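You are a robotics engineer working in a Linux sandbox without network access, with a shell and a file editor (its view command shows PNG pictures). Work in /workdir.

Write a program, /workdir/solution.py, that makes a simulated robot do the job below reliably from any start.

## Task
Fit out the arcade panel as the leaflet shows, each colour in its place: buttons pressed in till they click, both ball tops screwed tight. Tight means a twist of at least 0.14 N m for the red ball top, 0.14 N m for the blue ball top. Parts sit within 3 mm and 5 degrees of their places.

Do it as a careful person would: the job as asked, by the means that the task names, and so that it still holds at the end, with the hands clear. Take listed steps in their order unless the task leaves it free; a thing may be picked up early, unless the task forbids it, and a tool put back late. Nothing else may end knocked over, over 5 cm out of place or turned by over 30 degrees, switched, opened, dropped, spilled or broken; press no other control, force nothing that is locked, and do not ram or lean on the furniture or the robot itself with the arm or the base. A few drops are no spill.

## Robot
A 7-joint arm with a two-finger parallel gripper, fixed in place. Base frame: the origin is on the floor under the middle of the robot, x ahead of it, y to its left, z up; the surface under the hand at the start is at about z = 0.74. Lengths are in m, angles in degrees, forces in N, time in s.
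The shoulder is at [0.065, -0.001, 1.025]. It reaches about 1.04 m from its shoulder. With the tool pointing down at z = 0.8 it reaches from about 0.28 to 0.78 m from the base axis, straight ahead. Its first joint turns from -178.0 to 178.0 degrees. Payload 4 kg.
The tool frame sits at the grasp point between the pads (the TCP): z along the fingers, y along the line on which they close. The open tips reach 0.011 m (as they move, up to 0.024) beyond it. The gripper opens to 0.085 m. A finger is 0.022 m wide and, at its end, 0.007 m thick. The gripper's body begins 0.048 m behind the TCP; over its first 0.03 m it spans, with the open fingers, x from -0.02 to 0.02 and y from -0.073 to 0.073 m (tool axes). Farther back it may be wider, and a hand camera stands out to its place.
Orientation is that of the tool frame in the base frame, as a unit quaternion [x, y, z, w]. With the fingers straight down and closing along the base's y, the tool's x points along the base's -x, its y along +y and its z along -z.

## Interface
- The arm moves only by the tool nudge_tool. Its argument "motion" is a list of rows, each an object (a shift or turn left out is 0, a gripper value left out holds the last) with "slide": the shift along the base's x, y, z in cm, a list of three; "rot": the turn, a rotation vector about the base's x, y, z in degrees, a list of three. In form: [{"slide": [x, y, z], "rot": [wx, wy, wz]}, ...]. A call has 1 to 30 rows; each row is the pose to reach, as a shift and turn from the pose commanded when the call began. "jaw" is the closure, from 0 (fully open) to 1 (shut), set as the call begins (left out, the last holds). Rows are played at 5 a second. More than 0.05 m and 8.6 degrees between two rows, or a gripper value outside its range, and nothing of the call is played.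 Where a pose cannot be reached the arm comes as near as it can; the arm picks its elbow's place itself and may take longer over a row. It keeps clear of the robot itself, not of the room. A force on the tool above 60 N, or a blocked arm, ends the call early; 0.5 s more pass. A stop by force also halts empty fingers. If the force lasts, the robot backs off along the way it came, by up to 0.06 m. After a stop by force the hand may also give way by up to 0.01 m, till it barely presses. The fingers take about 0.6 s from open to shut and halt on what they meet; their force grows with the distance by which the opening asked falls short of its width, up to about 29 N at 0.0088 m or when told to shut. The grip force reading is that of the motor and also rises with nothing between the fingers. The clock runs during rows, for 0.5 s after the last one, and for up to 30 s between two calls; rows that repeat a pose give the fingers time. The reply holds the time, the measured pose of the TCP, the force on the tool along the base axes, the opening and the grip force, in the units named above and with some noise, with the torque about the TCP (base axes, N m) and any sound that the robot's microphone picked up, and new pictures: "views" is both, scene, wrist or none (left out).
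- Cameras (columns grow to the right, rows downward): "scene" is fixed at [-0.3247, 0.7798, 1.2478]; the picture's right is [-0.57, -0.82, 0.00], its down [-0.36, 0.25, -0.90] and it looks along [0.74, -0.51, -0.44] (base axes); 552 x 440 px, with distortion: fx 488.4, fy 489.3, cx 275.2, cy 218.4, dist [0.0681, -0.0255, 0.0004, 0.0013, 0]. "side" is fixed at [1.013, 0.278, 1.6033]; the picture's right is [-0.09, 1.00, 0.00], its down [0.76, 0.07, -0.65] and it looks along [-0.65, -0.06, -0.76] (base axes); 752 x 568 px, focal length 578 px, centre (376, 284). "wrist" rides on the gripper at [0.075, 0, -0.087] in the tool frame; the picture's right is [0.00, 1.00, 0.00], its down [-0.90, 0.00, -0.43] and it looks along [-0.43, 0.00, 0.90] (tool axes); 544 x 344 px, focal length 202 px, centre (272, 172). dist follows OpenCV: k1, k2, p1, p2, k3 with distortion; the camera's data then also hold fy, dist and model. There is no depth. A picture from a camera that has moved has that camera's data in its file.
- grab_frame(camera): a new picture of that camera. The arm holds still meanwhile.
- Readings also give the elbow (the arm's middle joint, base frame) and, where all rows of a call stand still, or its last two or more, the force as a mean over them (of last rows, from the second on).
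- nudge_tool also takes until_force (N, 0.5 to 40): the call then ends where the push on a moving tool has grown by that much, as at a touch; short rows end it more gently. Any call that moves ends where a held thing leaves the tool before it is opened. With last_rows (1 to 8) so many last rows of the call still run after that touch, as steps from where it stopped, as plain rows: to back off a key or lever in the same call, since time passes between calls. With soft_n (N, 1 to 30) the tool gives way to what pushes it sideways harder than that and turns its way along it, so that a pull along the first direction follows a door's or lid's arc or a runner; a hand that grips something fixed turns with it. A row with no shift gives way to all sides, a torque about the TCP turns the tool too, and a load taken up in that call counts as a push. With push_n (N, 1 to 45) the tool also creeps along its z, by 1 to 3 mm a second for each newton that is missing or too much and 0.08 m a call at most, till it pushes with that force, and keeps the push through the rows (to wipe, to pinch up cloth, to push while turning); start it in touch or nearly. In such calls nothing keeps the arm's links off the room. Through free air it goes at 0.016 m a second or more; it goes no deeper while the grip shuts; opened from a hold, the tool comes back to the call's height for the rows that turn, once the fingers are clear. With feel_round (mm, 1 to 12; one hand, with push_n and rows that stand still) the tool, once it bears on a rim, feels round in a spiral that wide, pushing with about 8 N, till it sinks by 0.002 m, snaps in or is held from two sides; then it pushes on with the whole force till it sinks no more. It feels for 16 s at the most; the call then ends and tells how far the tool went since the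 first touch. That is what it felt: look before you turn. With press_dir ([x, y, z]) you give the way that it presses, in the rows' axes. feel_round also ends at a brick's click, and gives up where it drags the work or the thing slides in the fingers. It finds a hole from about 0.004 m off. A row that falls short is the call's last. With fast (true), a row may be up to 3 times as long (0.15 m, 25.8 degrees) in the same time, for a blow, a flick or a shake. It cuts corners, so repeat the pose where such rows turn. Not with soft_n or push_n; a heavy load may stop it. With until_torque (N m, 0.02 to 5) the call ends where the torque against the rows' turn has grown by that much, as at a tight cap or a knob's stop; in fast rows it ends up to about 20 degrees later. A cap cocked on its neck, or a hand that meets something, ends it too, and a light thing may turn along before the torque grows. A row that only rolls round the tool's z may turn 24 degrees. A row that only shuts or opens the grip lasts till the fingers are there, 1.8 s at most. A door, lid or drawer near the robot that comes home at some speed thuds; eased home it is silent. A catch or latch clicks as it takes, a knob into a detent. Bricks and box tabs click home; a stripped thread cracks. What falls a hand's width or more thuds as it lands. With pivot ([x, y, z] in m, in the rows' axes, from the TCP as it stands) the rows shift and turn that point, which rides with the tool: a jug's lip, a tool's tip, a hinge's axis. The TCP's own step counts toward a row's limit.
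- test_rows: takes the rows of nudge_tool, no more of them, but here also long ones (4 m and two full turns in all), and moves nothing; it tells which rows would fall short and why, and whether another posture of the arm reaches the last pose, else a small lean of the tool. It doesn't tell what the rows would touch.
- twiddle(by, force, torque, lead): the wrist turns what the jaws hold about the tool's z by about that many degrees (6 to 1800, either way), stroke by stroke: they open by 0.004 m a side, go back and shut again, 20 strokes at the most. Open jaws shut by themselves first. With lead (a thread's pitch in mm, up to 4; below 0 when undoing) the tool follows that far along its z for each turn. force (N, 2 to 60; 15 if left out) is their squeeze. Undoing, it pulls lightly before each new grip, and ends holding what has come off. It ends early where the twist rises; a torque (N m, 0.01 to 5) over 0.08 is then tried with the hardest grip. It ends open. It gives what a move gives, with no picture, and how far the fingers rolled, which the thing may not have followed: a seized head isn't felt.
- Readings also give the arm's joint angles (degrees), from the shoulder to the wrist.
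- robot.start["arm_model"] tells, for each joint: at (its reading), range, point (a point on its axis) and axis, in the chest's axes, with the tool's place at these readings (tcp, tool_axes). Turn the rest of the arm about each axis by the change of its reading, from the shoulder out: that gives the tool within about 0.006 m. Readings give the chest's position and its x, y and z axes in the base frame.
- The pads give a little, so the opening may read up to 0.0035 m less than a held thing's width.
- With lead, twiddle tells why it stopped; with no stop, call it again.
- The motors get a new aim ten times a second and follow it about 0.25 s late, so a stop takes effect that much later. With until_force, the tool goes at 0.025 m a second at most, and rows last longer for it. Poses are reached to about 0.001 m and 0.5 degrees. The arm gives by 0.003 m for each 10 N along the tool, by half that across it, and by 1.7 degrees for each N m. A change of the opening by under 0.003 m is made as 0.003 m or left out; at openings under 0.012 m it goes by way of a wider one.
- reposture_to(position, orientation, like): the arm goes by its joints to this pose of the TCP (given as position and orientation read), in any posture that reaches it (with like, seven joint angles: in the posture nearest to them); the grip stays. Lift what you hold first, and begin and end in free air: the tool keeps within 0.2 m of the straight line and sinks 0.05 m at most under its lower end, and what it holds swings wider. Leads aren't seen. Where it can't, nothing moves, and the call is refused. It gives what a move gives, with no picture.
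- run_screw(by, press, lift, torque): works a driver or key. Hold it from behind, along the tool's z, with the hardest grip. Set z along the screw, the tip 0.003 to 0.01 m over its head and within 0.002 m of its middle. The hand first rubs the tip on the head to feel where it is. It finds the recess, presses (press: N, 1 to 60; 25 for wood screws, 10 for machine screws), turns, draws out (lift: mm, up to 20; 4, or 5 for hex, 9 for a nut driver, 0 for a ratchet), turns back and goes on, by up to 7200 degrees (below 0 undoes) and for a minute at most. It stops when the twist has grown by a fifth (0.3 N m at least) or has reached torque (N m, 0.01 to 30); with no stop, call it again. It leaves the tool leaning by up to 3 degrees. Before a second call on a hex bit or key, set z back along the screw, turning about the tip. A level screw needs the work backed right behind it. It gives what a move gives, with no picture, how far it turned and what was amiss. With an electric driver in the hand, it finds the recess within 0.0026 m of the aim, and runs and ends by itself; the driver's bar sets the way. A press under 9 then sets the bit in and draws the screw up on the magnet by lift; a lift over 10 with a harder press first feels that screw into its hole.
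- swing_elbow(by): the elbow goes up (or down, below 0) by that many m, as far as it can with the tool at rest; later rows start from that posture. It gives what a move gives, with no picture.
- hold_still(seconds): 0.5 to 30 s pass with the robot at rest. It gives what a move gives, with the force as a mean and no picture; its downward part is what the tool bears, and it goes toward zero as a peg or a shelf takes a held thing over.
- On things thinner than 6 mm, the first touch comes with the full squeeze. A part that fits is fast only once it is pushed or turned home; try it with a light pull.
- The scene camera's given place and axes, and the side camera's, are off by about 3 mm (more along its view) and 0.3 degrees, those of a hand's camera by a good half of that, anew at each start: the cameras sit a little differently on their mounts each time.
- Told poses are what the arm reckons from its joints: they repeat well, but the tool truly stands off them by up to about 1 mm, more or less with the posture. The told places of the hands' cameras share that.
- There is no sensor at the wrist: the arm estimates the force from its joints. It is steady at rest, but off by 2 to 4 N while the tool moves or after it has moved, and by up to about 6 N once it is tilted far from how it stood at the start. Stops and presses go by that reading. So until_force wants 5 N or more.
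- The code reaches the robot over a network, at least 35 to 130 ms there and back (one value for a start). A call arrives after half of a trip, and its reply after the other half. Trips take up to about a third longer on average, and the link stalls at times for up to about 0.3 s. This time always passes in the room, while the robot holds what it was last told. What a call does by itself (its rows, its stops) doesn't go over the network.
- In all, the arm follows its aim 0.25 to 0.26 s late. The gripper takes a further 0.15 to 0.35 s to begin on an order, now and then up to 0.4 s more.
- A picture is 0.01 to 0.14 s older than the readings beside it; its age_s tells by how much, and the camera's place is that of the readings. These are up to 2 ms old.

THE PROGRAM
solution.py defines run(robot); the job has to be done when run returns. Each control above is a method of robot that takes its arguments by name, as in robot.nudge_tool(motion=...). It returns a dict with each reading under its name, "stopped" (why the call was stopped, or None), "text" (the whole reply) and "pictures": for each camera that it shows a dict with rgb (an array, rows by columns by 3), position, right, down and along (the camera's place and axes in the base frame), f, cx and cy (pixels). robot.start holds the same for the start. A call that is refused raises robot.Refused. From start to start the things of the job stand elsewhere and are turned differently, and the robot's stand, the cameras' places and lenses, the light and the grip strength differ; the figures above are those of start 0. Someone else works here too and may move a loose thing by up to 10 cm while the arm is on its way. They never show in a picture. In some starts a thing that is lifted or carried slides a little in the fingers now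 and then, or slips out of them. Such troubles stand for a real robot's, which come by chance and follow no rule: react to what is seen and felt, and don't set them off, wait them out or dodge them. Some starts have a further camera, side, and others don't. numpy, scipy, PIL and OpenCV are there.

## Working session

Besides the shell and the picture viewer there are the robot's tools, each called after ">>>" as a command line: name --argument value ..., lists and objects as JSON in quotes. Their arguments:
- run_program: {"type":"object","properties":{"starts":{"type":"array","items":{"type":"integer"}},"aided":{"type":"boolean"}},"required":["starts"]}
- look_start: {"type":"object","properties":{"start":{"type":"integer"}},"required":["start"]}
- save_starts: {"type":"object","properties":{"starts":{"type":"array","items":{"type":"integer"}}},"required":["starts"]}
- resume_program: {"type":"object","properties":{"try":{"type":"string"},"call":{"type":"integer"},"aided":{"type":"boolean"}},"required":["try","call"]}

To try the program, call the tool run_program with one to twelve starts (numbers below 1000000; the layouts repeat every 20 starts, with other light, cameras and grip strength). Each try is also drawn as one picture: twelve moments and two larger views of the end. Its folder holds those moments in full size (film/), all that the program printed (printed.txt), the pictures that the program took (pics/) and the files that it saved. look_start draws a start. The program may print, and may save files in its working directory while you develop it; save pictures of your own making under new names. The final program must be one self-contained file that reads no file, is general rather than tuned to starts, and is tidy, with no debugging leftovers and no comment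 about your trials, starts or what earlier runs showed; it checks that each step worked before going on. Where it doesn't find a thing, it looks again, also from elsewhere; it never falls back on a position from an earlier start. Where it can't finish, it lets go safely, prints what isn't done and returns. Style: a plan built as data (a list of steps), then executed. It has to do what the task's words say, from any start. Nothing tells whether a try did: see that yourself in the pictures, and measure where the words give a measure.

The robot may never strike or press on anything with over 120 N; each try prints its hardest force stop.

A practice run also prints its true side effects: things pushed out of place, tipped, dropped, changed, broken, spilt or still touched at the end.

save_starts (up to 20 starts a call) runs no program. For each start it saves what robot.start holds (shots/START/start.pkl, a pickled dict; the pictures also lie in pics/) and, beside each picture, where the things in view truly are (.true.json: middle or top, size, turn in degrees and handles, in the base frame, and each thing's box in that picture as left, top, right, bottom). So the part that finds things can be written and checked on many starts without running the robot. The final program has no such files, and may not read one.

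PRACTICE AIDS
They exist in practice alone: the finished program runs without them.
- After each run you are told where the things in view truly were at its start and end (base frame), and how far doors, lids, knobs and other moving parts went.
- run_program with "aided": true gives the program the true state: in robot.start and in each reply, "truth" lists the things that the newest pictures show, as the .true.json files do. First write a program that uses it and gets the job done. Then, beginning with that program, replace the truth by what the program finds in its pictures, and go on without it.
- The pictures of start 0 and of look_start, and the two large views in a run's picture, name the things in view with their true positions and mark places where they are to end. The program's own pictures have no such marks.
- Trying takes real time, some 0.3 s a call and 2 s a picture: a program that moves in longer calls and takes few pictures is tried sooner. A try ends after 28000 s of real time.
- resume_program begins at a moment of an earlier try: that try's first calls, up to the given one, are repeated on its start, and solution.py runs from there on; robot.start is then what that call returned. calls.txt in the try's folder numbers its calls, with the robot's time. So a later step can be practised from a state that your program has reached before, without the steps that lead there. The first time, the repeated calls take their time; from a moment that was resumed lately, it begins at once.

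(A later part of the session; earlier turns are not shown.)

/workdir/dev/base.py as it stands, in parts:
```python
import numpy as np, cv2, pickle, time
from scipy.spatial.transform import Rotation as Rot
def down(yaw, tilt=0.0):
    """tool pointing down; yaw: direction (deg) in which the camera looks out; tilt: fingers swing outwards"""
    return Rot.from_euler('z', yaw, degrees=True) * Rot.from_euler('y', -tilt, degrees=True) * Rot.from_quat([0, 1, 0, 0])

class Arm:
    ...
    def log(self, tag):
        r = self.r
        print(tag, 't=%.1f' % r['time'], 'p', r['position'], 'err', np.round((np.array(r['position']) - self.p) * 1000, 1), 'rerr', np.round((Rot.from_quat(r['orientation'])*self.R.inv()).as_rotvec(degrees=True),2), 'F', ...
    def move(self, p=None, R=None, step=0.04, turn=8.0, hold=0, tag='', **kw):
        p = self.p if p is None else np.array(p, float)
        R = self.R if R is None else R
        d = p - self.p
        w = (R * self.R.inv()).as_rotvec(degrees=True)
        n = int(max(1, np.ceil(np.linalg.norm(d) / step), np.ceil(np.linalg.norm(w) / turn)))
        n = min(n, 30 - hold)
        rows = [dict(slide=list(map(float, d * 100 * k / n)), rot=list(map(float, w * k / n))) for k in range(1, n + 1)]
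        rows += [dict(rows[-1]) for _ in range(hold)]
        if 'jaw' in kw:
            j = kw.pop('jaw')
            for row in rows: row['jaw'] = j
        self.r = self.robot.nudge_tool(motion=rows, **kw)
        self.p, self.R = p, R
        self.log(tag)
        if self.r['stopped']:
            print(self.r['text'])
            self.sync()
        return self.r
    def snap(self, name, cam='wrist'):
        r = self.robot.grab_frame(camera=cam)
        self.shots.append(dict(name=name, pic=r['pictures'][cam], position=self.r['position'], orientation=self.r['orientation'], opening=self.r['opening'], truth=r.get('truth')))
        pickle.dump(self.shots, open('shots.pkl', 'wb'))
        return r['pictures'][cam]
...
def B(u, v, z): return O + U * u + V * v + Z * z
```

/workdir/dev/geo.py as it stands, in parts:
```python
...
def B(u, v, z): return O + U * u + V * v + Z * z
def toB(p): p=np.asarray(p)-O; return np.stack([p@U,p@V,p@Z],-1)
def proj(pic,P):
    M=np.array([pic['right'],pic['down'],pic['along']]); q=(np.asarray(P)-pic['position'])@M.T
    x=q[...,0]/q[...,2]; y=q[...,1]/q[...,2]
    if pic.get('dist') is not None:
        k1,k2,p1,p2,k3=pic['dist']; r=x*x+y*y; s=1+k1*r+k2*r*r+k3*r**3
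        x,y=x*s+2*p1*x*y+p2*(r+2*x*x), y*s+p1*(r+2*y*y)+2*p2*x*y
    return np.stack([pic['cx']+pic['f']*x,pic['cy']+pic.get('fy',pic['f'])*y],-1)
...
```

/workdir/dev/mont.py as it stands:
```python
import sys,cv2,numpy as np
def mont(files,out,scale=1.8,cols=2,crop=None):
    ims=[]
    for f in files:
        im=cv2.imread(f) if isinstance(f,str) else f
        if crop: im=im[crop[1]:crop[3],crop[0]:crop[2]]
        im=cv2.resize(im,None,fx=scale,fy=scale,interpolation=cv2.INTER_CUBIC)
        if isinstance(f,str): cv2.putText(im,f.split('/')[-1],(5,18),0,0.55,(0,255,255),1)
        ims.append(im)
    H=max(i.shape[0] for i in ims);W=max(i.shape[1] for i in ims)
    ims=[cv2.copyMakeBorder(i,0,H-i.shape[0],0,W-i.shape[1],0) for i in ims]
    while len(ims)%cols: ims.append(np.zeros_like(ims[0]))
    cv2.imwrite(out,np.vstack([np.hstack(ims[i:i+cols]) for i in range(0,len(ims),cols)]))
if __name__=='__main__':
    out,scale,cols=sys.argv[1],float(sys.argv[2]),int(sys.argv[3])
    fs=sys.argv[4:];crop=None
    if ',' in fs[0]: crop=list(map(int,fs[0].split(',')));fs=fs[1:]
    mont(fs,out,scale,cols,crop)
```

View /workdir/pics/m1.png

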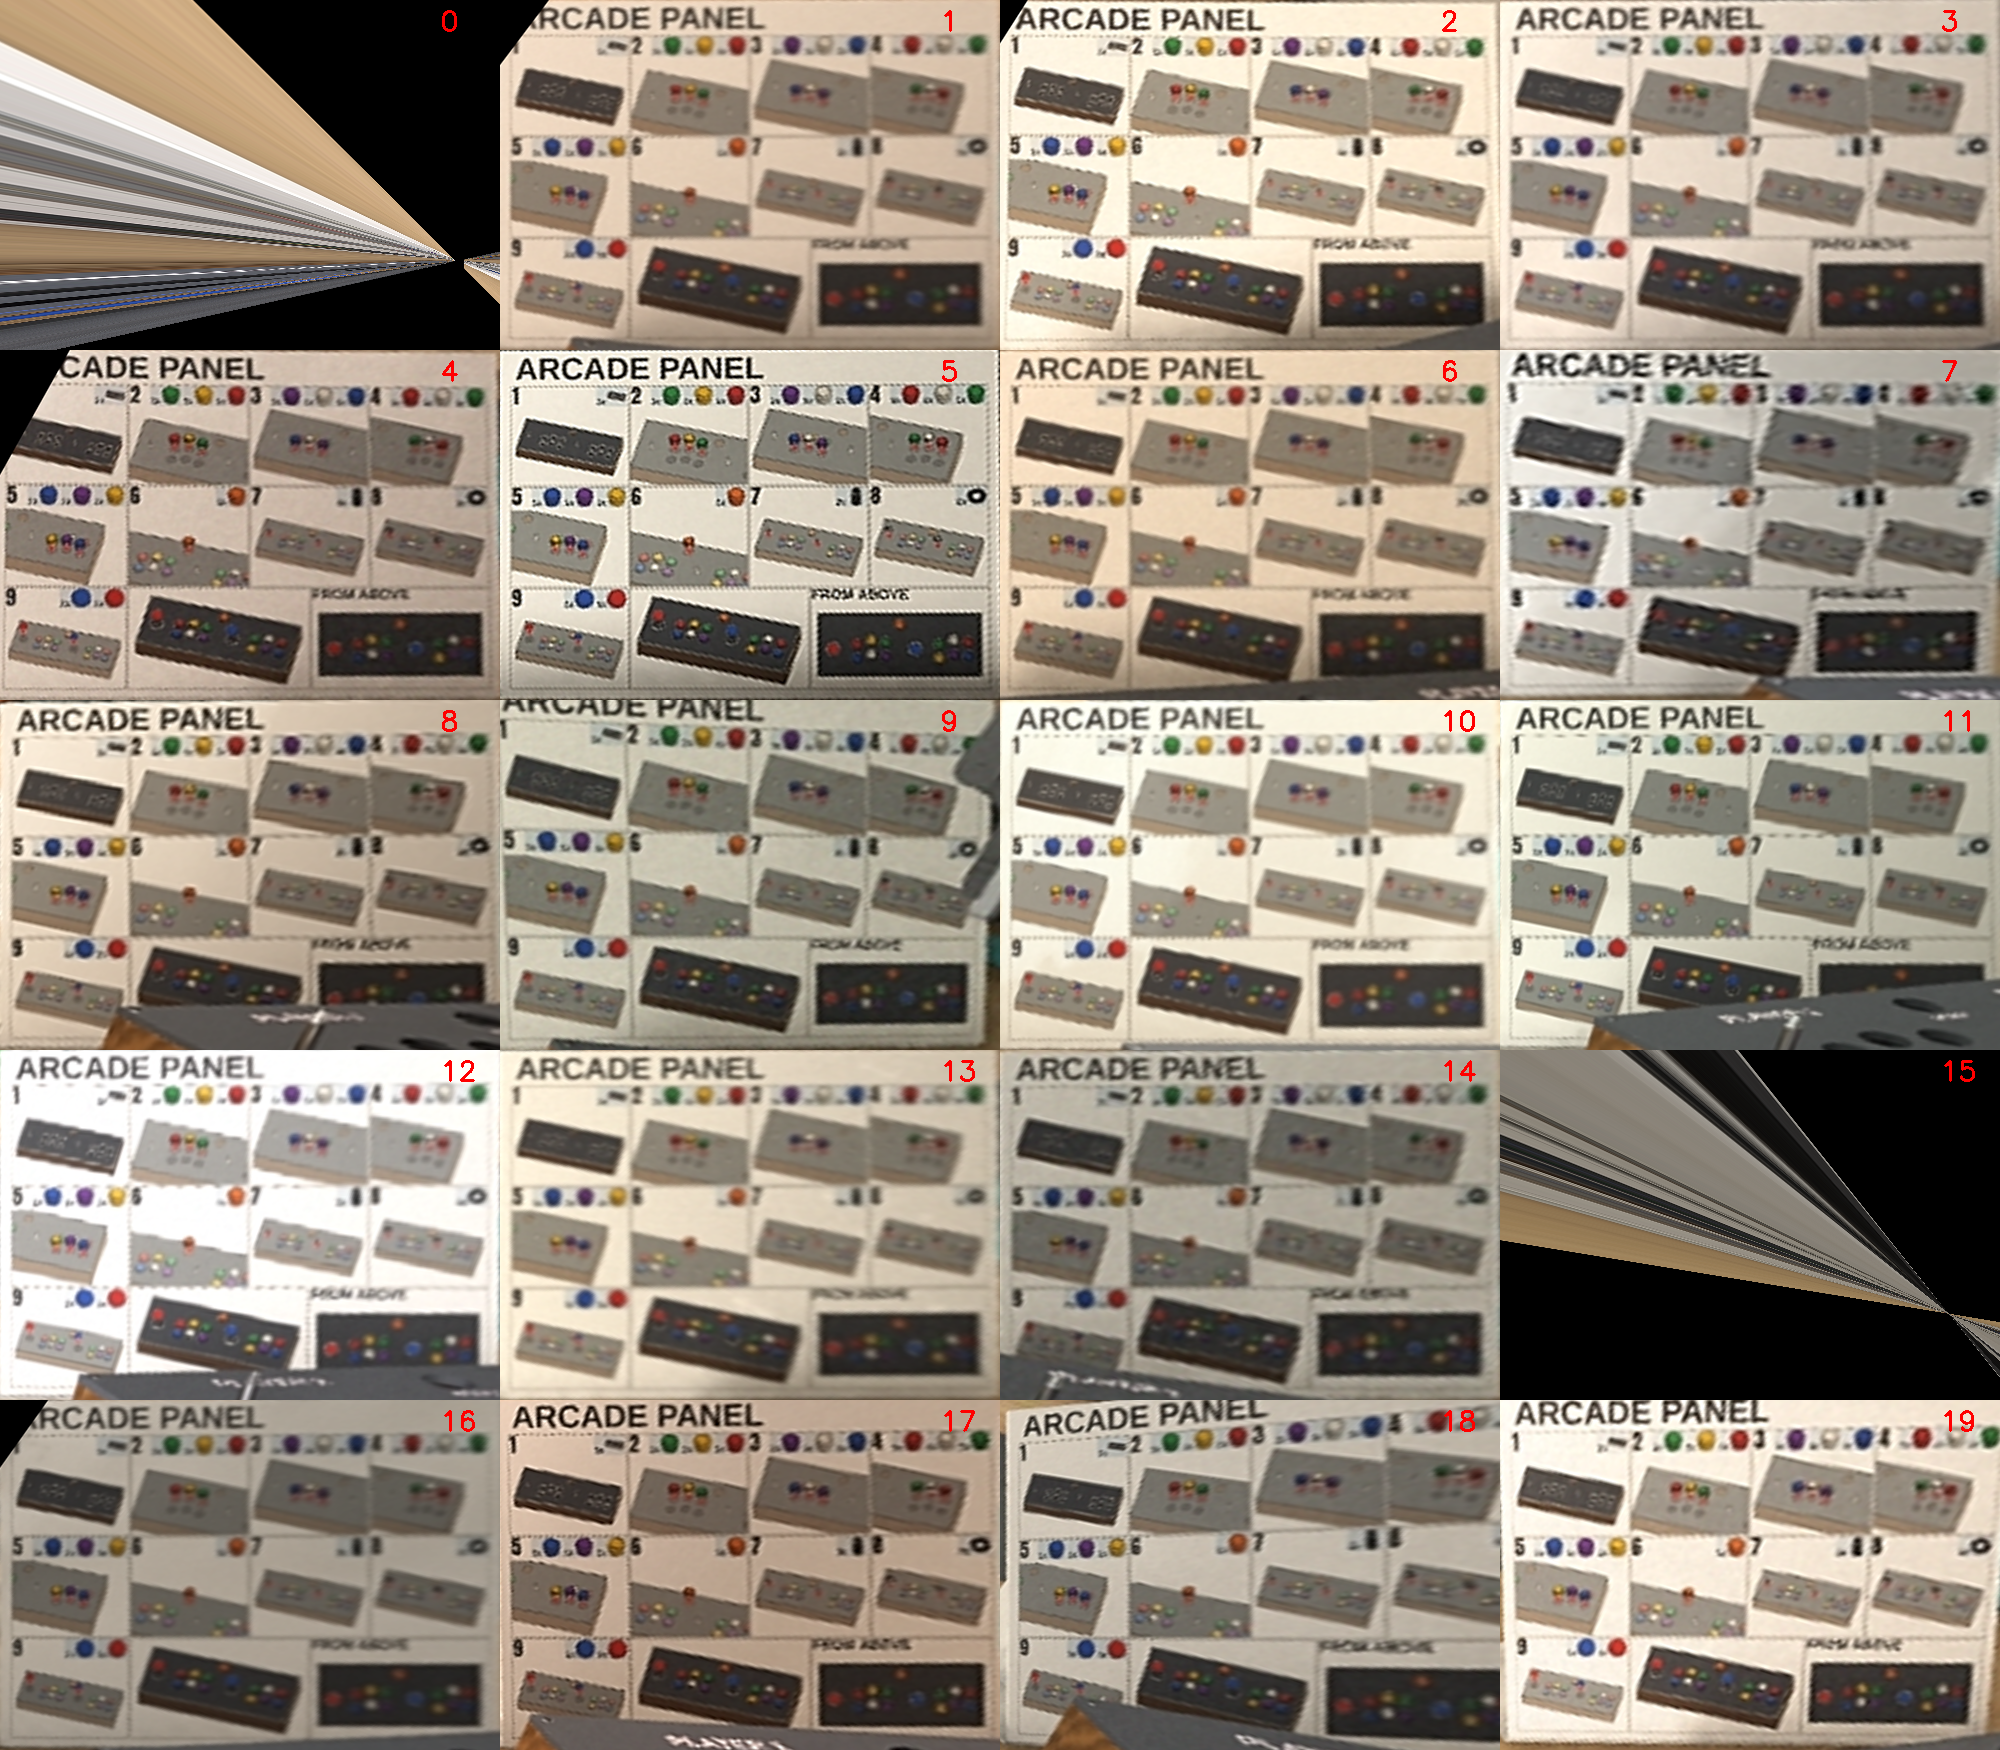

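View /workdir/pics/m2.png

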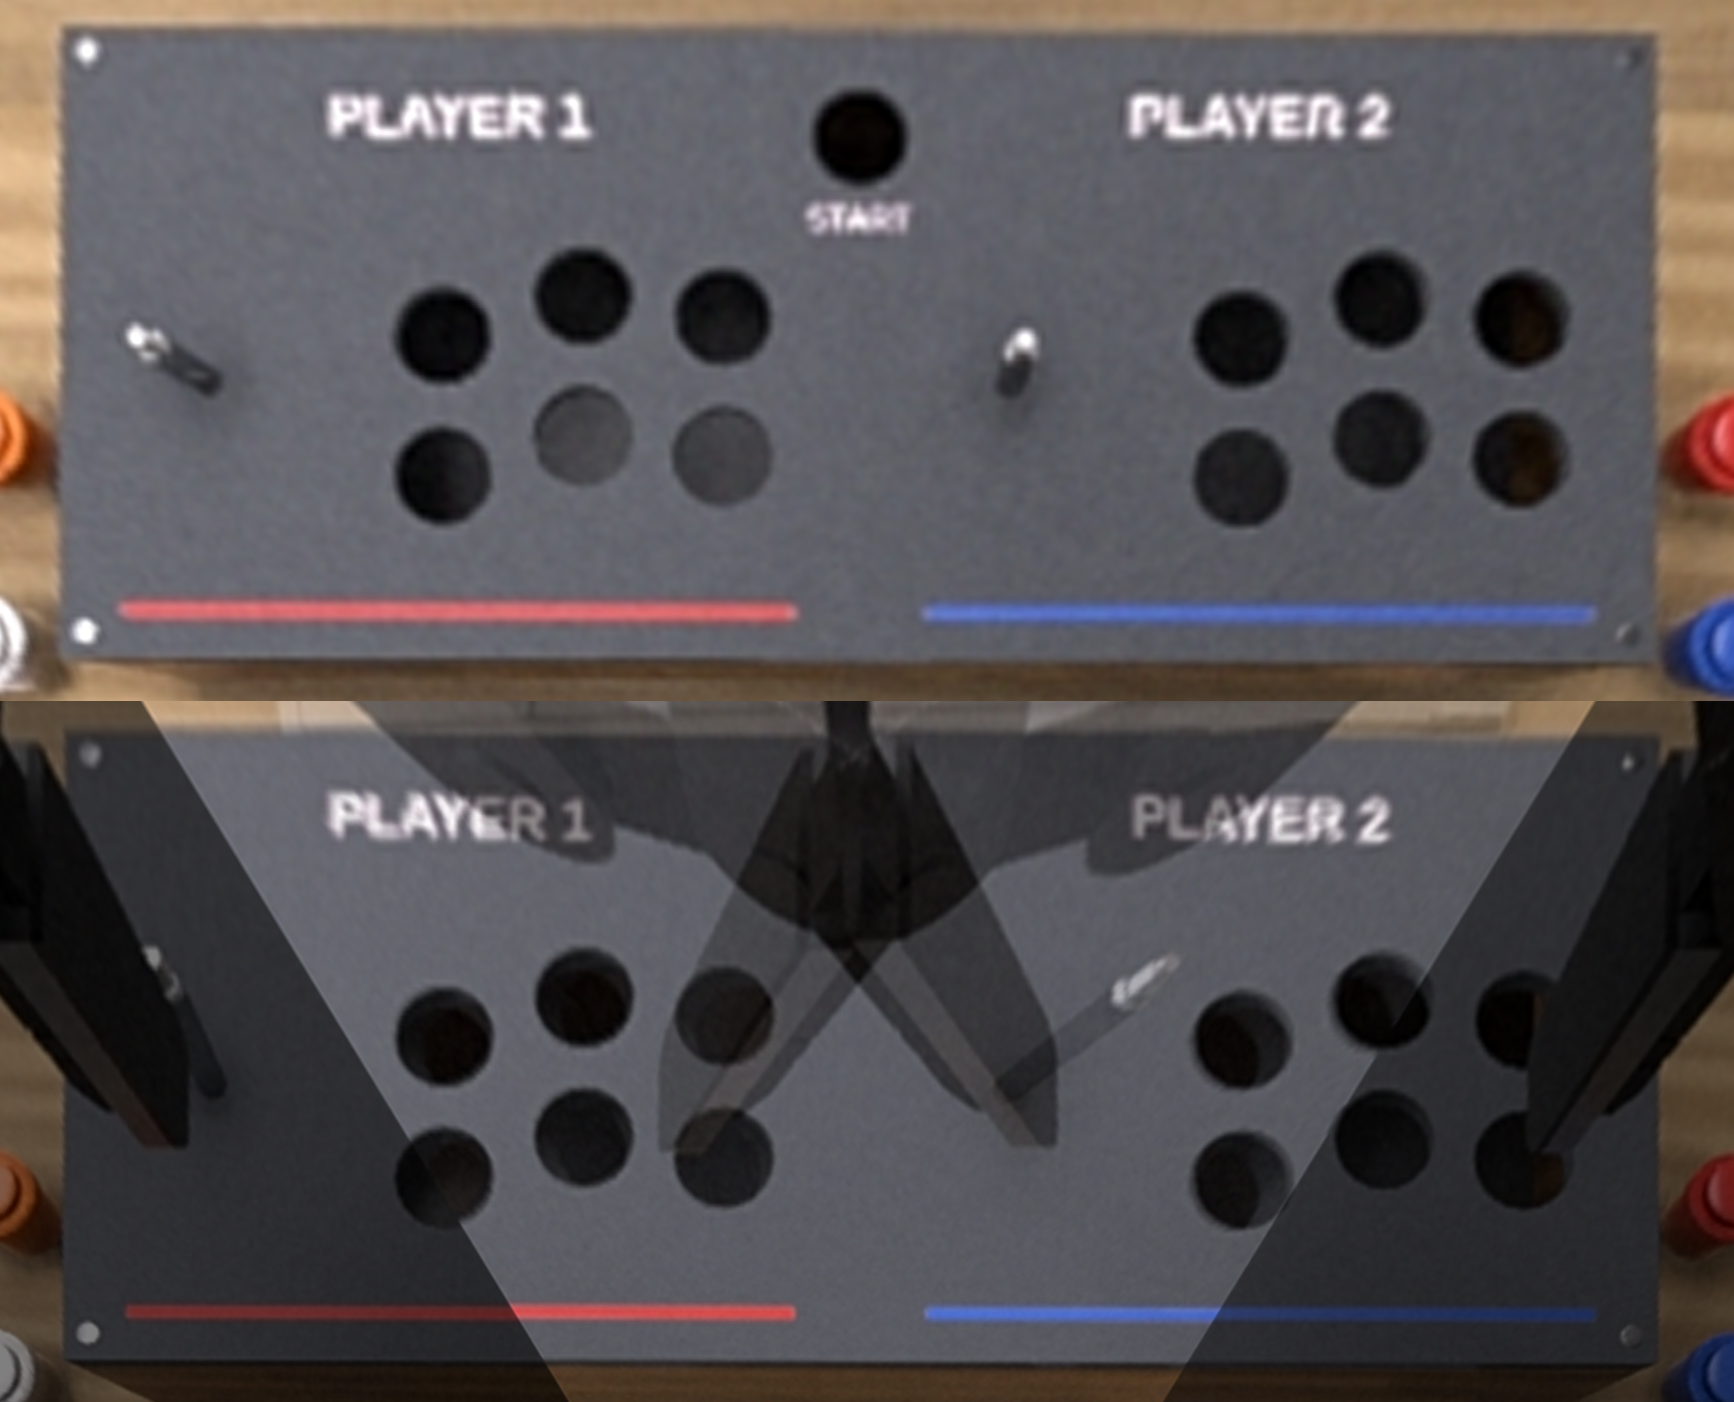

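```bash
cd /workdir; cat > dev/e2.py <<'E'
def home(a,p,R,like):
    a.r=a.robot.reposture_to(position=list(map(float,p)),orientation=list(map(float,R.as_quat())),like=like)
    a.p,a.R=np.array(p),R; a.log('reposture')
def jaw(w): return float(np.clip(1-w/0.085,0,1))
def run(robot):
    a = Arm(robot)
    home(a,B(0,0.157,1.05),down(-135),[45,25,0,75,0,80,0])
    a.move(hold=1); a.snap('c0')
    for z in (0.95,):
      for y in (-135,-90,-45,0,-90,-180,-225,-270):
        a.move(B(0,0.14,z),down(y),hold=1); a.snap('cal%d'%y)
    a.move(B(0,0.14,0.95),down(-135))
    for u,y in ((-0.15,-135),(-0.15,-45),(-0.08,-45),(0.08,-45),(0.15,-135),(0.15,-225),(0.08,-225)):
        a.move(B(u,0.145,0.895),down(y),hold=1); a.snap('low%g_%d'%(u,y))
    a.move(B(0,0.12,0.89),down(-135),jaw=1.0,hold=2); a.snap('closed')
    a.move(B(0,0.12,0.86),hold=1)
    a.move(B(0,0.12,0.84),step=0.001,until_force=5,tag='touch')
    a.move(hold=3,tag='still')
    for k in range(4):
        a.move(a.p-Z*0.0007,hold=2,tag='deeper')
    for k in range(8):
        a.move(a.p+Z*0.0007,hold=2,tag='up')
    a.move(B(0,0.12,0.89))
    a.move(B(0,0.0,0.89),jaw=jaw(0.05))
    a.move(B(0,0,0.83),hold=1); a.snap('overbutton')
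    a.move(B(0,0,0.7985),hold=1); a.snap('atbutton')
    a.move(jaw=1.0,hold=3); a.snap('gripped')
    a.move(B(0,0,0.90)); a.snap('held')
    pic=robot.start['pictures']['scene']
    tgt=pic['position']+0.22*pic['along']-0.085*pic['down']+Z*0.02
    a.move(B(0,0,1.05)); a.move(B(-0.3,0,1.2)); a.move(tgt,down(-35+180-360),hold=1); a.snap('show1','scene')
    a.move(tgt,down(-125),hold=1); a.snap('show2','scene')
    a.move(B(-0.3,0,1.2),down(-135)); a.move(B(-0.1,0.1,1.0))
    H=B(-0.002-0.125,0.1565-0.039,0)
    a.move(H+Z*0.90,down(-45),hold=1); a.snap('overhole')
    a.move(H+Z*0.872,hold=1); a.snap('overhole2')
    for k in range(26):
        a.move(a.p-Z*0.001,hold=1,tag='in'); 
        if 'sound' in a.r['text'] or 'click' in a.r['text']: print(a.r['text'])
        if abs(a.r['contact_force'][2])>25: break
    a.snap('inserted')
    a.move(jaw=jaw(0.042),hold=2)
    a.move(H+Z*0.90,hold=1); a.snap('after')
E
cat dev/base.py dev/e2.py > solution.py
```

```text
(no output)
```

>>> run_program --starts '[0]'

```text
start 0: the program crashed; ended at 45 s after 35 calls; force stops 0; side effects: none; picture: runs/003_start0/film.png
truly, at the start (base frame, m): shaft sleeve middle [0.275, 0.316, 0.778], turned 45.0 degrees; dust disc middle [0.228, 0.362, 0.774], turned 45.0 degrees; shaft sleeve middle [0.401, 0.19, 0.778], turned 45.0 degrees; dust disc middle [0.447, 0.143, 0.774], turned 45.0 degrees; red arcade button middle [0.65, 0.141, 0.771], turned 45.0 degrees; yellow arcade button middle [0.551, 0.042, 0.771], turned 45.0 degrees; green arcade button middle [0.601, -0.007, 0.771], turned 45.0 degrees; blue arcade button middle [0.338, 0.253, 0.771], turned 45.0 degrees; white arcade button middle [0.65, 0.042, 0.771], turned 45.0 degrees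; purple arcade button middle [0.077, 0.516, 0.771], turned 45.0 degrees; green arcade button middle [0.176, 0.615, 0.771], turned 45.0 degrees; white arcade button middle [0.176, 0.516, 0.771], turned 45.0 degrees; red arcade button middle [0.127, 0.565, 0.771], turned 45.0 degrees; yellow arcade button middle [0.127, 0.466, 0.771], turned 45.0 degrees; purple arcade button middle [0.7, 0.092, 0.771], turned 45.0 degrees; blue arcade button middle [0.601, 0.092, 0.771], turned 45.0 degrees
truly, at the end (base frame, m): shaft sleeve middle [0.275, 0.316, 0.778], turned 45.0 degrees; dust disc middle [0.228, 0.362, 0.774], turned 45.0 degrees; shaft sleeve middle [0.401, 0.19, 0.778], turned 45.0 degrees; dust disc middle [0.447, 0.143, 0.774], turned 45.0 degrees; red arcade button middle [0.65, 0.141, 0.771], turned 45.0 degrees; yellow arcade button middle [0.551, 0.042, 0.771], turned 45.0 degrees; green arcade button middle [0.601, -0.007, 0.771], turned 45.0 degrees; blue arcade button middle [0.338, 0.253, 0.771], turned 45.0 degrees; white arcade button middle [0.65, 0.042, 0.771], turned 45.0 degrees; purple arcade button middle [0.077, 0.516, 0.771], turned 45.0 degrees; green arcade button middle [0.176, 0.615, 0.771], turned 45.0 degrees; white arcade button middle [0.176, 0.516, 0.771], turned 45.0 degrees; red arcade button middle [0.127, 0.565, 0.771], turned 45.0 degrees; yellow arcade button middle [0.127, 0.466, 0.771], turned 45.0 degrees; purple arcade button middle [0.7, 0.092, 0.771], turned 45.0 degrees; blue arcade button middle [0.601, 0.092, 0.771], turned 45.0 degrees
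[0.9, -1.0, -0.4] T [0.24, 0.31, 0.12] open 0.0851 gf 0.1 stop None J [66.6, 36.3, 41.3, 81.3, -24.5, 71.5, -113.1]
 t=29.1 p [0.4368, 0.3523, 0.95] err [-0.2  0.3  0. ] rerr [-0.15  0.06  0.18] F [1.1, -0.5, -0.2] T [0.02, 0.29, 0.17] open 0.0851 gf 0.0 stop None J [47.5, 32.4, 7.5, 80.2, -4.2, 67.8, 5.6]
 t=30.8 p [0.3343, 0.4617, 0.8949] err [-0.2  0.1 -0.1] rerr [-0.15  0.06  0.03] F [0.9, 0.7, 0.0] T [-0.06, 0.29, 0.07] open 0.0851 gf 0.0 stop None J [62.5, 38.4, 5.8, 80.2, -4.0, 61.8, -11.1]
 t=34.1 p [0.3344, 0.4616, 0.8949] err [-0.1  0.  -0.1] rerr [ 0.11 -0.04 -0.18] F [2.0, -0.6, -1.0] T [0.16, 0.46, -0.02] open 0.0851 gf 0.1 stop None J [49.8, 39.6, -16.4, 80.0, 11.8, 62.0, 66.7]
 t=35.4 p [0.3839, 0.4117, 0.8953] err [-0.1 -0.4  0.3] rerr [ 0.11 -0.04 -0.18] F [1.1, 0.4, -1.2] T [-0.17, 0.25, 0.2] open 0.0851 gf 0.0 stop None J [41.7, 38.1, -16.9, 83.0, 11.8, 60.5, 73.9]
 t=37.1 p [0.4973, 0.2986, 0.8954] err [ 0.2 -0.4  0.4] rerr [ 0.11 -0.04 -0.18] F [0.7, 0.0, 0.3] T [0.04, 0.22, 0.26] open 0.0851 gf 0.1 stop None J [24.1, 38.8, -17.4, 81.6, 12.2, 61.3, 91.2]
 t=40.4 p [0.5471, 0.2496, 0.8951] err [0.5 0.1 0.1] rerr [0.   0.   0.18] F [0.0, 1.3, -0.7] T [-0.24, 0.19, 0.29] open 0.0851 gf 0.0 stop None J [30.4, 39.5, 6.1, 77.9, -4.3, 62.8, 21.4]
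 t=43.7 p [0.5466, 0.2494, 0.8948] err [ 0.  -0.1 -0.2] rerr [ 0.11 -0.04 -0.03] F [1.6, 1.6, -0.2] T [-0.32, 0.35, 0.1] open 0.0851 gf 0.0 stop None J [42.9, 41.3, 29.0, 78.8, -20.9, 65.1, -56.3]
 t=45.1 p [0.4971, 0.2988, 0.895] err [ 0.  -0.2  0. ] rerr [ 0.21 -0.09 -0.03] F [1.5, 0.9, 0.8] T [-0.03, 0.2, 0.17] open 0.0851 gf 0.0 stop None J [50.9, 39.1, 28.9, 83.1, -20.2, 62.8, -63.2]
Traceback (most recent call last):
  File "solution.py", line 61, in run
    a.move(B(0,0.12,0.89),down(-135),jaw=1.0,hold=2); a.snap('closed')
    ~~~~~~^^^^^^^^^^^^^^^^^^^^^^^^^^^^^^^^^^^^^^^^^^
  File "solution.py", line 33, in move
    self.r = self.robot.nudge_tool(motion=rows, **kw)
             ~~~~~~~~~~~~~~~~~~~~~^^^^^^^^^^^^^^^^^^^
Refused: a row must be an object with the names that the interface gives
```

```bash
cd /workdir; python3 - <<'E'
s=open('dev/base.py').read()
s=s.replace("""        if 'jaw' in kw:
            j = kw.pop('jaw')
            for row in rows: row['jaw'] = j
""","")
s=s.replace("print(tag, 't=%.1f' % r['time'], 'p', r['position'], 'err'","print(tag, 't=%.1f' % r['time'], 'p', np.round(toB(r['position'])*1000,1), 'err'")
s=s.replace("'rerr', np.round((Rot.from_quat(r['orientation'])*self.R.inv()).as_rotvec(degrees=True),2), ","").replace(", 'stop', r['stopped'], 'J', r['joint angles'])",", r['stopped'] or '', {k:v for k,v in r.items() if k not in KNOWN} or '')")
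s+="""def toB(p): p=np.asarray(p)-O; return np.stack([p@U,p@V,p@Z],-1)
KNOWN=['stopped', 'text', 'time', 'position', 'orientation', 'contact_force', 'wrist_torque', 'opening', 'grasp_force', 'joint angles', 'elbow', "joints allow a turn about the tool's z of", 'chest position', 'chest axes', 'truth', 'pictures']
def home(a,p,R,like):
    a.r=a.robot.reposture_to(position=list(map(float,p)),orientation=list(map(float,R.as_quat())),like=like)
    a.p,a.R=np.array(p),R; a.log('reposture')
def jaw(w): return float(np.clip(1-w/0.085,0,1))
"""
s=s.replace("            print(self.r['text'])\n","")
open('dev/base.py','w').write(s)
E
cat dev/base.py dev/e2.py > solution.py
```

```text
(no output)
```

>>> run_program --starts '[0]' --aided true

```text
start 0: the program ran to its end; ended at 101 s after 78 calls; force stops 0; side effects: none; picture: runs/004_start0/film.png
truly, at the start (base frame, m): shaft sleeve middle [0.275, 0.316, 0.778], turned 45.0 degrees; dust disc middle [0.228, 0.362, 0.774], turned 45.0 degrees; shaft sleeve middle [0.401, 0.19, 0.778], turned 45.0 degrees; dust disc middle [0.447, 0.143, 0.774], turned 45.0 degrees; red arcade button middle [0.65, 0.141, 0.771], turned 45.0 degrees; yellow arcade button middle [0.551, 0.042, 0.771], turned 45.0 degrees; green arcade button middle [0.601, -0.007, 0.771], turned 45.0 degrees; blue arcade button middle [0.338, 0.253, 0.771], turned 45.0 degrees; white arcade button middle [0.65, 0.042, 0.771], turned 45.0 degrees; purple arcade button middle [0.077, 0.516, 0.771], turned 45.0 degrees; green arcade button middle [0.176, 0.615, 0.771], turned 45.0 degrees; white arcade button middle [0.176, 0.516, 0.771], turned 45.0 degrees; red arcade button middle [0.127, 0.565, 0.771], turned 45.0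 degrees; yellow arcade button middle [0.127, 0.466, 0.771], turned 45.0 degrees; purple arcade button middle [0.7, 0.092, 0.771], turned 45.0 degrees; blue arcade button middle [0.601, 0.092, 0.771], turned 45.0 degrees
truly, at the end (base frame, m): shaft sleeve middle [0.275, 0.316, 0.778], turned 45.0 degrees; dust disc middle [0.228, 0.362, 0.774], turned 45.0 degrees; shaft sleeve middle [0.401, 0.19, 0.778], turned 45.0 degrees; dust disc middle [0.447, 0.143, 0.774], turned 45.0 degrees; red arcade button middle [0.65, 0.141, 0.771], turned 45.0 degrees; yellow arcade button middle [0.551, 0.042, 0.771], turned 45.0 degrees; green arcade button middle [0.601, -0.007, 0.771], turned 45.0 degrees; blue arcade button middle [0.519, 0.295, 0.841], turned -166.0 degrees; white arcade button middle [0.65, 0.042, 0.771], turned 45.0 degrees; purple arcade button middle [0.077, 0.516, 0.771], turned 45.0 degrees; green arcade button middle [0.176, 0.615, 0.771], turned 45.0 degrees; white arcade button middle [0.176, 0.516, 0.771], turned 45.0 degrees; red arcade button middle [0.127, 0.565, 0.771], turned 45.0 degrees; yellow arcade button middle [0.127, 0.466, 0.771], turned 45.0 degrees; purple arcade button middle [0.7, 0.092, 0.771], turned 45.0 degrees; blue arcade button middle [0.601, 0.092, 0.771], turned 45.0 degrees
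an force': [0.99, -0.8, 1.28]}
up t=68.9 p [1.000e-01 1.202e+02 8.532e+02] err [ 0.   0.1 -0.6] F [1.0, -0.7, 1.3] T [0.07, 0.21, 0.2] open 0.0 gf 23.6  {'mean force': [0.98, -0.8, 1.23]}
 t=69.9 p [-2.000e-01  1.201e+02  8.904e+02] err [-0.1  0.2  0.4] F [0.9, 0.6, -0.4] T [-0.02, 0.41, 0.26] open 0.0 gf 23.7  
 t=71.2 p [-1.000e-01 -7.000e-01  8.902e+02] err [-0.6 -0.4  0.2] F [2.3, 1.4, 0.7] T [-0.26, 0.57, -0.05] open 0.0509 gf 0.1  
 t=72.4 p [-7.000e-01  1.000e-01  8.294e+02] err [-0.4  0.6 -0.6] F [0.8, 1.7, 0.5] T [-0.22, 0.29, 0.07] open 0.0504 gf 0.0  
 t=73.5 p [-4.00e-01 -1.00e-01  7.98e+02] err [-0.3  0.2 -0.5] F [2.2, 0.7, 1.4] T [0.02, 0.41, 0.1] open 0.0504 gf 0.1  
 t=75.5 p [-3.000e-01 -3.000e-01  7.984e+02] err [-0.4  0.  -0.1] F [2.0, 0.8, 1.3] T [0.0, 0.38, 0.09] open 0.0339 gf 28.5  {'mean force': [2.05, 0.71, 1.31]}
 t=76.9 p [3.e-01 1.e-01 9.e+02] err [ 0.3 -0.1  0. ] F [2.0, 0.6, -0.5] T [-0.09, 0.4, 0.18] open 0.0339 gf 29.2  
 t=78.5 p [ 4.0000e-01 -1.0000e-01  1.0503e+03] err [ 0.2 -0.3  0.3] F [2.0, 0.4, -0.3] T [0.06, 0.35, 0.26] open 0.0339 gf 29.1  
 t=81.0 p [-3.0040e+02 -6.0000e-01  1.1992e+03] err [-0.7 -0.1 -0.8] F [0.9, -0.4, -0.2] T [0.02, 0.19, 0.12] open 0.0339 gf 28.8  
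 t=82.2 p [-384.9  -15.6 1211.7] err [ 185.8 -132.6  -36.5] F [1.6, -0.5, -1.2] T [0.14, 0.27, 0.01] open 0.0339 gf 28.6  {'out of reach, approached as far as the arm can': 'row 3 (row 3: joint 6 at its end (1 is at the shoulder); short by 0.009 m and 2.0 degrees)'}
 t=85.7 p [-384.6  -15.9 1211.4] err [ 185.8 -133.   -36.8] F [0.9, 0.2, -0.2] T [-0.03, 0.34, 0.04] open 0.0339 gf 29.0  
 t=88.2 p [ -74.5   38.1 1164.3] err [ 186.4 -132.5  -35.7] F [1.4, 0.1, -0.1] T [0.06, 0.53, 0.12] open 0.0339 gf 28.8  
 t=91.1 p [124.2 137.7 964.6] err [ 185.2 -131.9  -35.4] F [1.0, -0.6, -0.2] T [0.13, 0.16, 0.08] open 0.0339 gf 29.4  
 t=94.3 p [ 98.4 156.3 868.6] err [ 186.8 -132.   -31.4] F [1.7, -0.9, 7.9] T [0.02, 0.43, 0.17] open 0.0339 gf 29.4  
 t=95.5 p [ 99.7 159.  855. ] err [ 189.6 -131.   -17. ] F [-0.1, -2.7, 29.8] T [-0.24, 0.43, 0.14] open 0.0336 gf 28.5  
in t=96.6 p [ 99.6 159.  855. ] err [ 189.6 -130.9  -16. ] F [-0.6, -3.2, 31.5] T [-0.24, 0.44, 0.14] open 0.0336 gf 28.4  
 t=99.7 p [100.3 159.2 853.8] err [ 190.2 -131.3  -17.2] F [1.6, 1.3, -0.6] T [-0.24, 0.3, 0.27] open 0.0419 gf 0.0  {'mean force': [1.88, 1.18, 0.09]}
 t=100.7 p [ 98.5 155.9 864.3] err [ 186.6 -132.3  -35.7] F [1.6, 2.4, -0.2] T [-0.42, 0.47, -0.03] open 0.0419 gf 0.1
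```

```bash
cd /workdir; sed -i 's/^import numpy as np, cv2, pickle, time/import numpy as np, cv2, pickle, time\nnp.set_printoptions(suppress=True)/; s/        if self.r\[.stopped.\]:/        if self.r["stopped"] or any(k.startswith("out of") for k in self.r):/' dev/base.py; sed -n 19,36p runs/004_start0/printed.txt | cut -c1-260; cat > dev/show.py <<'E'
import sys,pickle,cv2
from mont import mont
run=sys.argv[1]; scale=float(sys.argv[2]); cols=int(sys.argv[3]); names=sys.argv[4:]; crop=None
if ',' in names[0]: crop=list(map(int,names[0].split(','))); names=names[1:]
S=pickle.load(open(f'/workdir/runs/{run}/shots.pkl','rb'))
ims=[]
for n in names:
    for i,s in enumerate(S):
        if s['name']==n or (n.endswith('*') and s['name'].startswith(n[:-1])) or n=='#%d'%i:
            im=s['pic']['rgb'][:,:,::-1]
            if crop: im=im[crop[1]:crop[3],crop[0]:crop[2]]
            im=cv2.resize(im,None,fx=scale,fy=scale,interpolation=cv2.INTER_CUBIC)
            cv2.putText(im,'%d %s'%(i,s['name']),(5,18),0,0.55,(0,255,255),1); ims.append(im)
mont(ims,'/workdir/pics/m1.png',1,cols)
E
cd dev; python3 show.py 004_start0 3 3 172,100,372,260 closed overbutton atbutton gripped held after; cp ../pics/m1.png ../pics/m2.png;  python3 show.py 004_start0 1.6 2 show1 show2
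```

```text
 t=48.8 p [1.000e-01 1.203e+02 8.903e+02] err [0.3 0.1 0.3] F [1.8, -0.3, 0.0] T [0.05, 0.33, 0.16] open 0.0 gf 23.5  {'mean force': [1.76, -0.12, 0.01]}
 t=49.9 p [4.000e-01 1.202e+02 8.601e+02] err [ 0.4 -0.2  0.1] F [1.0, 0.5, 1.1] T [0.0, 0.24, 0.28] open 0.0 gf 23.6  
touch t=53.2 p [2.000e-01 1.201e+02 8.510e+02] err [ 0.2 -0.1 11. ] F [1.1, -0.7, 2.4] T [0.06, 0.23, 0.13] open 0.0 gf 23.6 stopped in row 13: the force on the tool changed by as much as was asked; the commanded pose now lies on the row's line, as far along a
still t=54.6 p [3.000e-01 1.203e+02 8.510e+02] err [0.2 0.1 0. ] F [1.3, -0.5, 2.1] T [0.06, 0.23, 0.12] open 0.0 gf 23.4  {'mean force': [1.24, -0.44, 2.14]}
deeper t=55.8 p [3.000e-01 1.203e+02 8.509e+02] err [0.2 0.1 0.6] F [0.9, -0.8, 4.5] T [0.06, 0.22, 0.11] open 0.0 gf 19.2  {'mean force': [0.84, -0.77, 4.24]}
deeper t=57.0 p [3.000e-01 1.203e+02 8.509e+02] err [0.2 0.1 1.3] F [1.1, -0.5, 4.4] T [0.04, 0.25, 0.14] open 0.0 gf 19.6  {'mean force': [0.96, -0.7, 4.52]}
deeper t=58.2 p [3.000e-01 1.203e+02 8.509e+02] err [0.2 0.1 2. ] F [0.4, -1.1, 6.3] T [0.05, 0.22, 0.13] open 0.0 gf 19.3  {'mean force': [0.48, -1.11, 6.32]}
deeper t=59.4 p [3.000e-01 1.203e+02 8.509e+02] err [0.2 0.1 2.7] F [0.1, -1.5, 8.1] T [0.03, 0.25, 0.12] open 0.0 gf 19.4  {'mean force': [0.07, -1.51, 8.2]}
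up t=60.5 p [3.000e-01 1.203e+02 8.509e+02] err [0.2 0.1 2. ] F [0.7, -1.1, 6.5] T [0.04, 0.27, 0.11] open 0.0 gf 18.7  {'mean force': [0.56, -1.08, 6.38]}
up t=61.7 p [3.000e-01 1.203e+02 8.509e+02] err [0.2 0.1 1.3] F [0.5, -1.1, 6.4] T [0.05, 0.23, 0.13] open 0.0 gf 19.0  {'mean force': [0.54, -1.1, 6.4]}
up t=62.9 p [3.000e-01 1.203e+02 8.509e+02] err [0.2 0.1 0.6] F [0.9, -0.8, 4.7] T [0.07, 0.21, 0.13] open 0.0 gf 18.5  {'mean force': [0.93, -0.71, 4.67]}
up t=64.1 p [3.000e-01 1.202e+02 8.510e+02] err [0.1 0.  0. ] F [1.0, -0.6, 2.3] T [0.11, 0.19, 0.11] open 0.0 gf 18.7  {'mean force': [1.18, -0.52, 2.53]}
up t=65.3 p [3.000e-01 1.203e+02 8.510e+02] err [ 0.2  0.1 -0.7] F [1.2, -0.4, 2.1] T [0.11, 0.2, 0.12] open 0.0 gf 24.0  {'mean force': [1.3, -0.49, 2.1]}
up t=66.5 p [ -0.  120.1 852.2] err [-0.2  0.1 -0.2] F [0.8, -0.8, 1.4] T [0.13, 0.41, 0.15] open 0.0 gf 23.8  {'mean force': [0.9, -0.71, 1.46]}
up t=67.7 p [1.000e-01 1.202e+02 8.533e+02] err [0.  0.1 0.2] F [0.9, -0.9, 1.1] T [0.09, 0.2, 0.19] open 0.0 gf 23.4  {'mean force': [0.99, -0.8, 1.28]}
up t=68.9 p [1.000e-01 1.202e+02 8.532e+02] err [ 0.   0.1 -0.6] F [1.0, -0.7, 1.3] T [0.07, 0.21, 0.2] open 0.0 gf 23.6  {'mean force': [0.98, -0.8, 1.23]}
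 t=69.9 p [-2.000e-01  1.201e+02  8.904e+02] err [-0.1  0.2  0.4] F [0.9, 0.6, -0.4] T [-0.02, 0.41, 0.26] open 0.0 gf 23.7  
 t=71.2 p [-1.000e-01 -7.000e-01  8.902e+02] err [-0.6 -0.4  0.2] F [2.3, 1.4, 0.7] T [-0.26, 0.57, -0.05] open 0.0509 gf 0.1  
```

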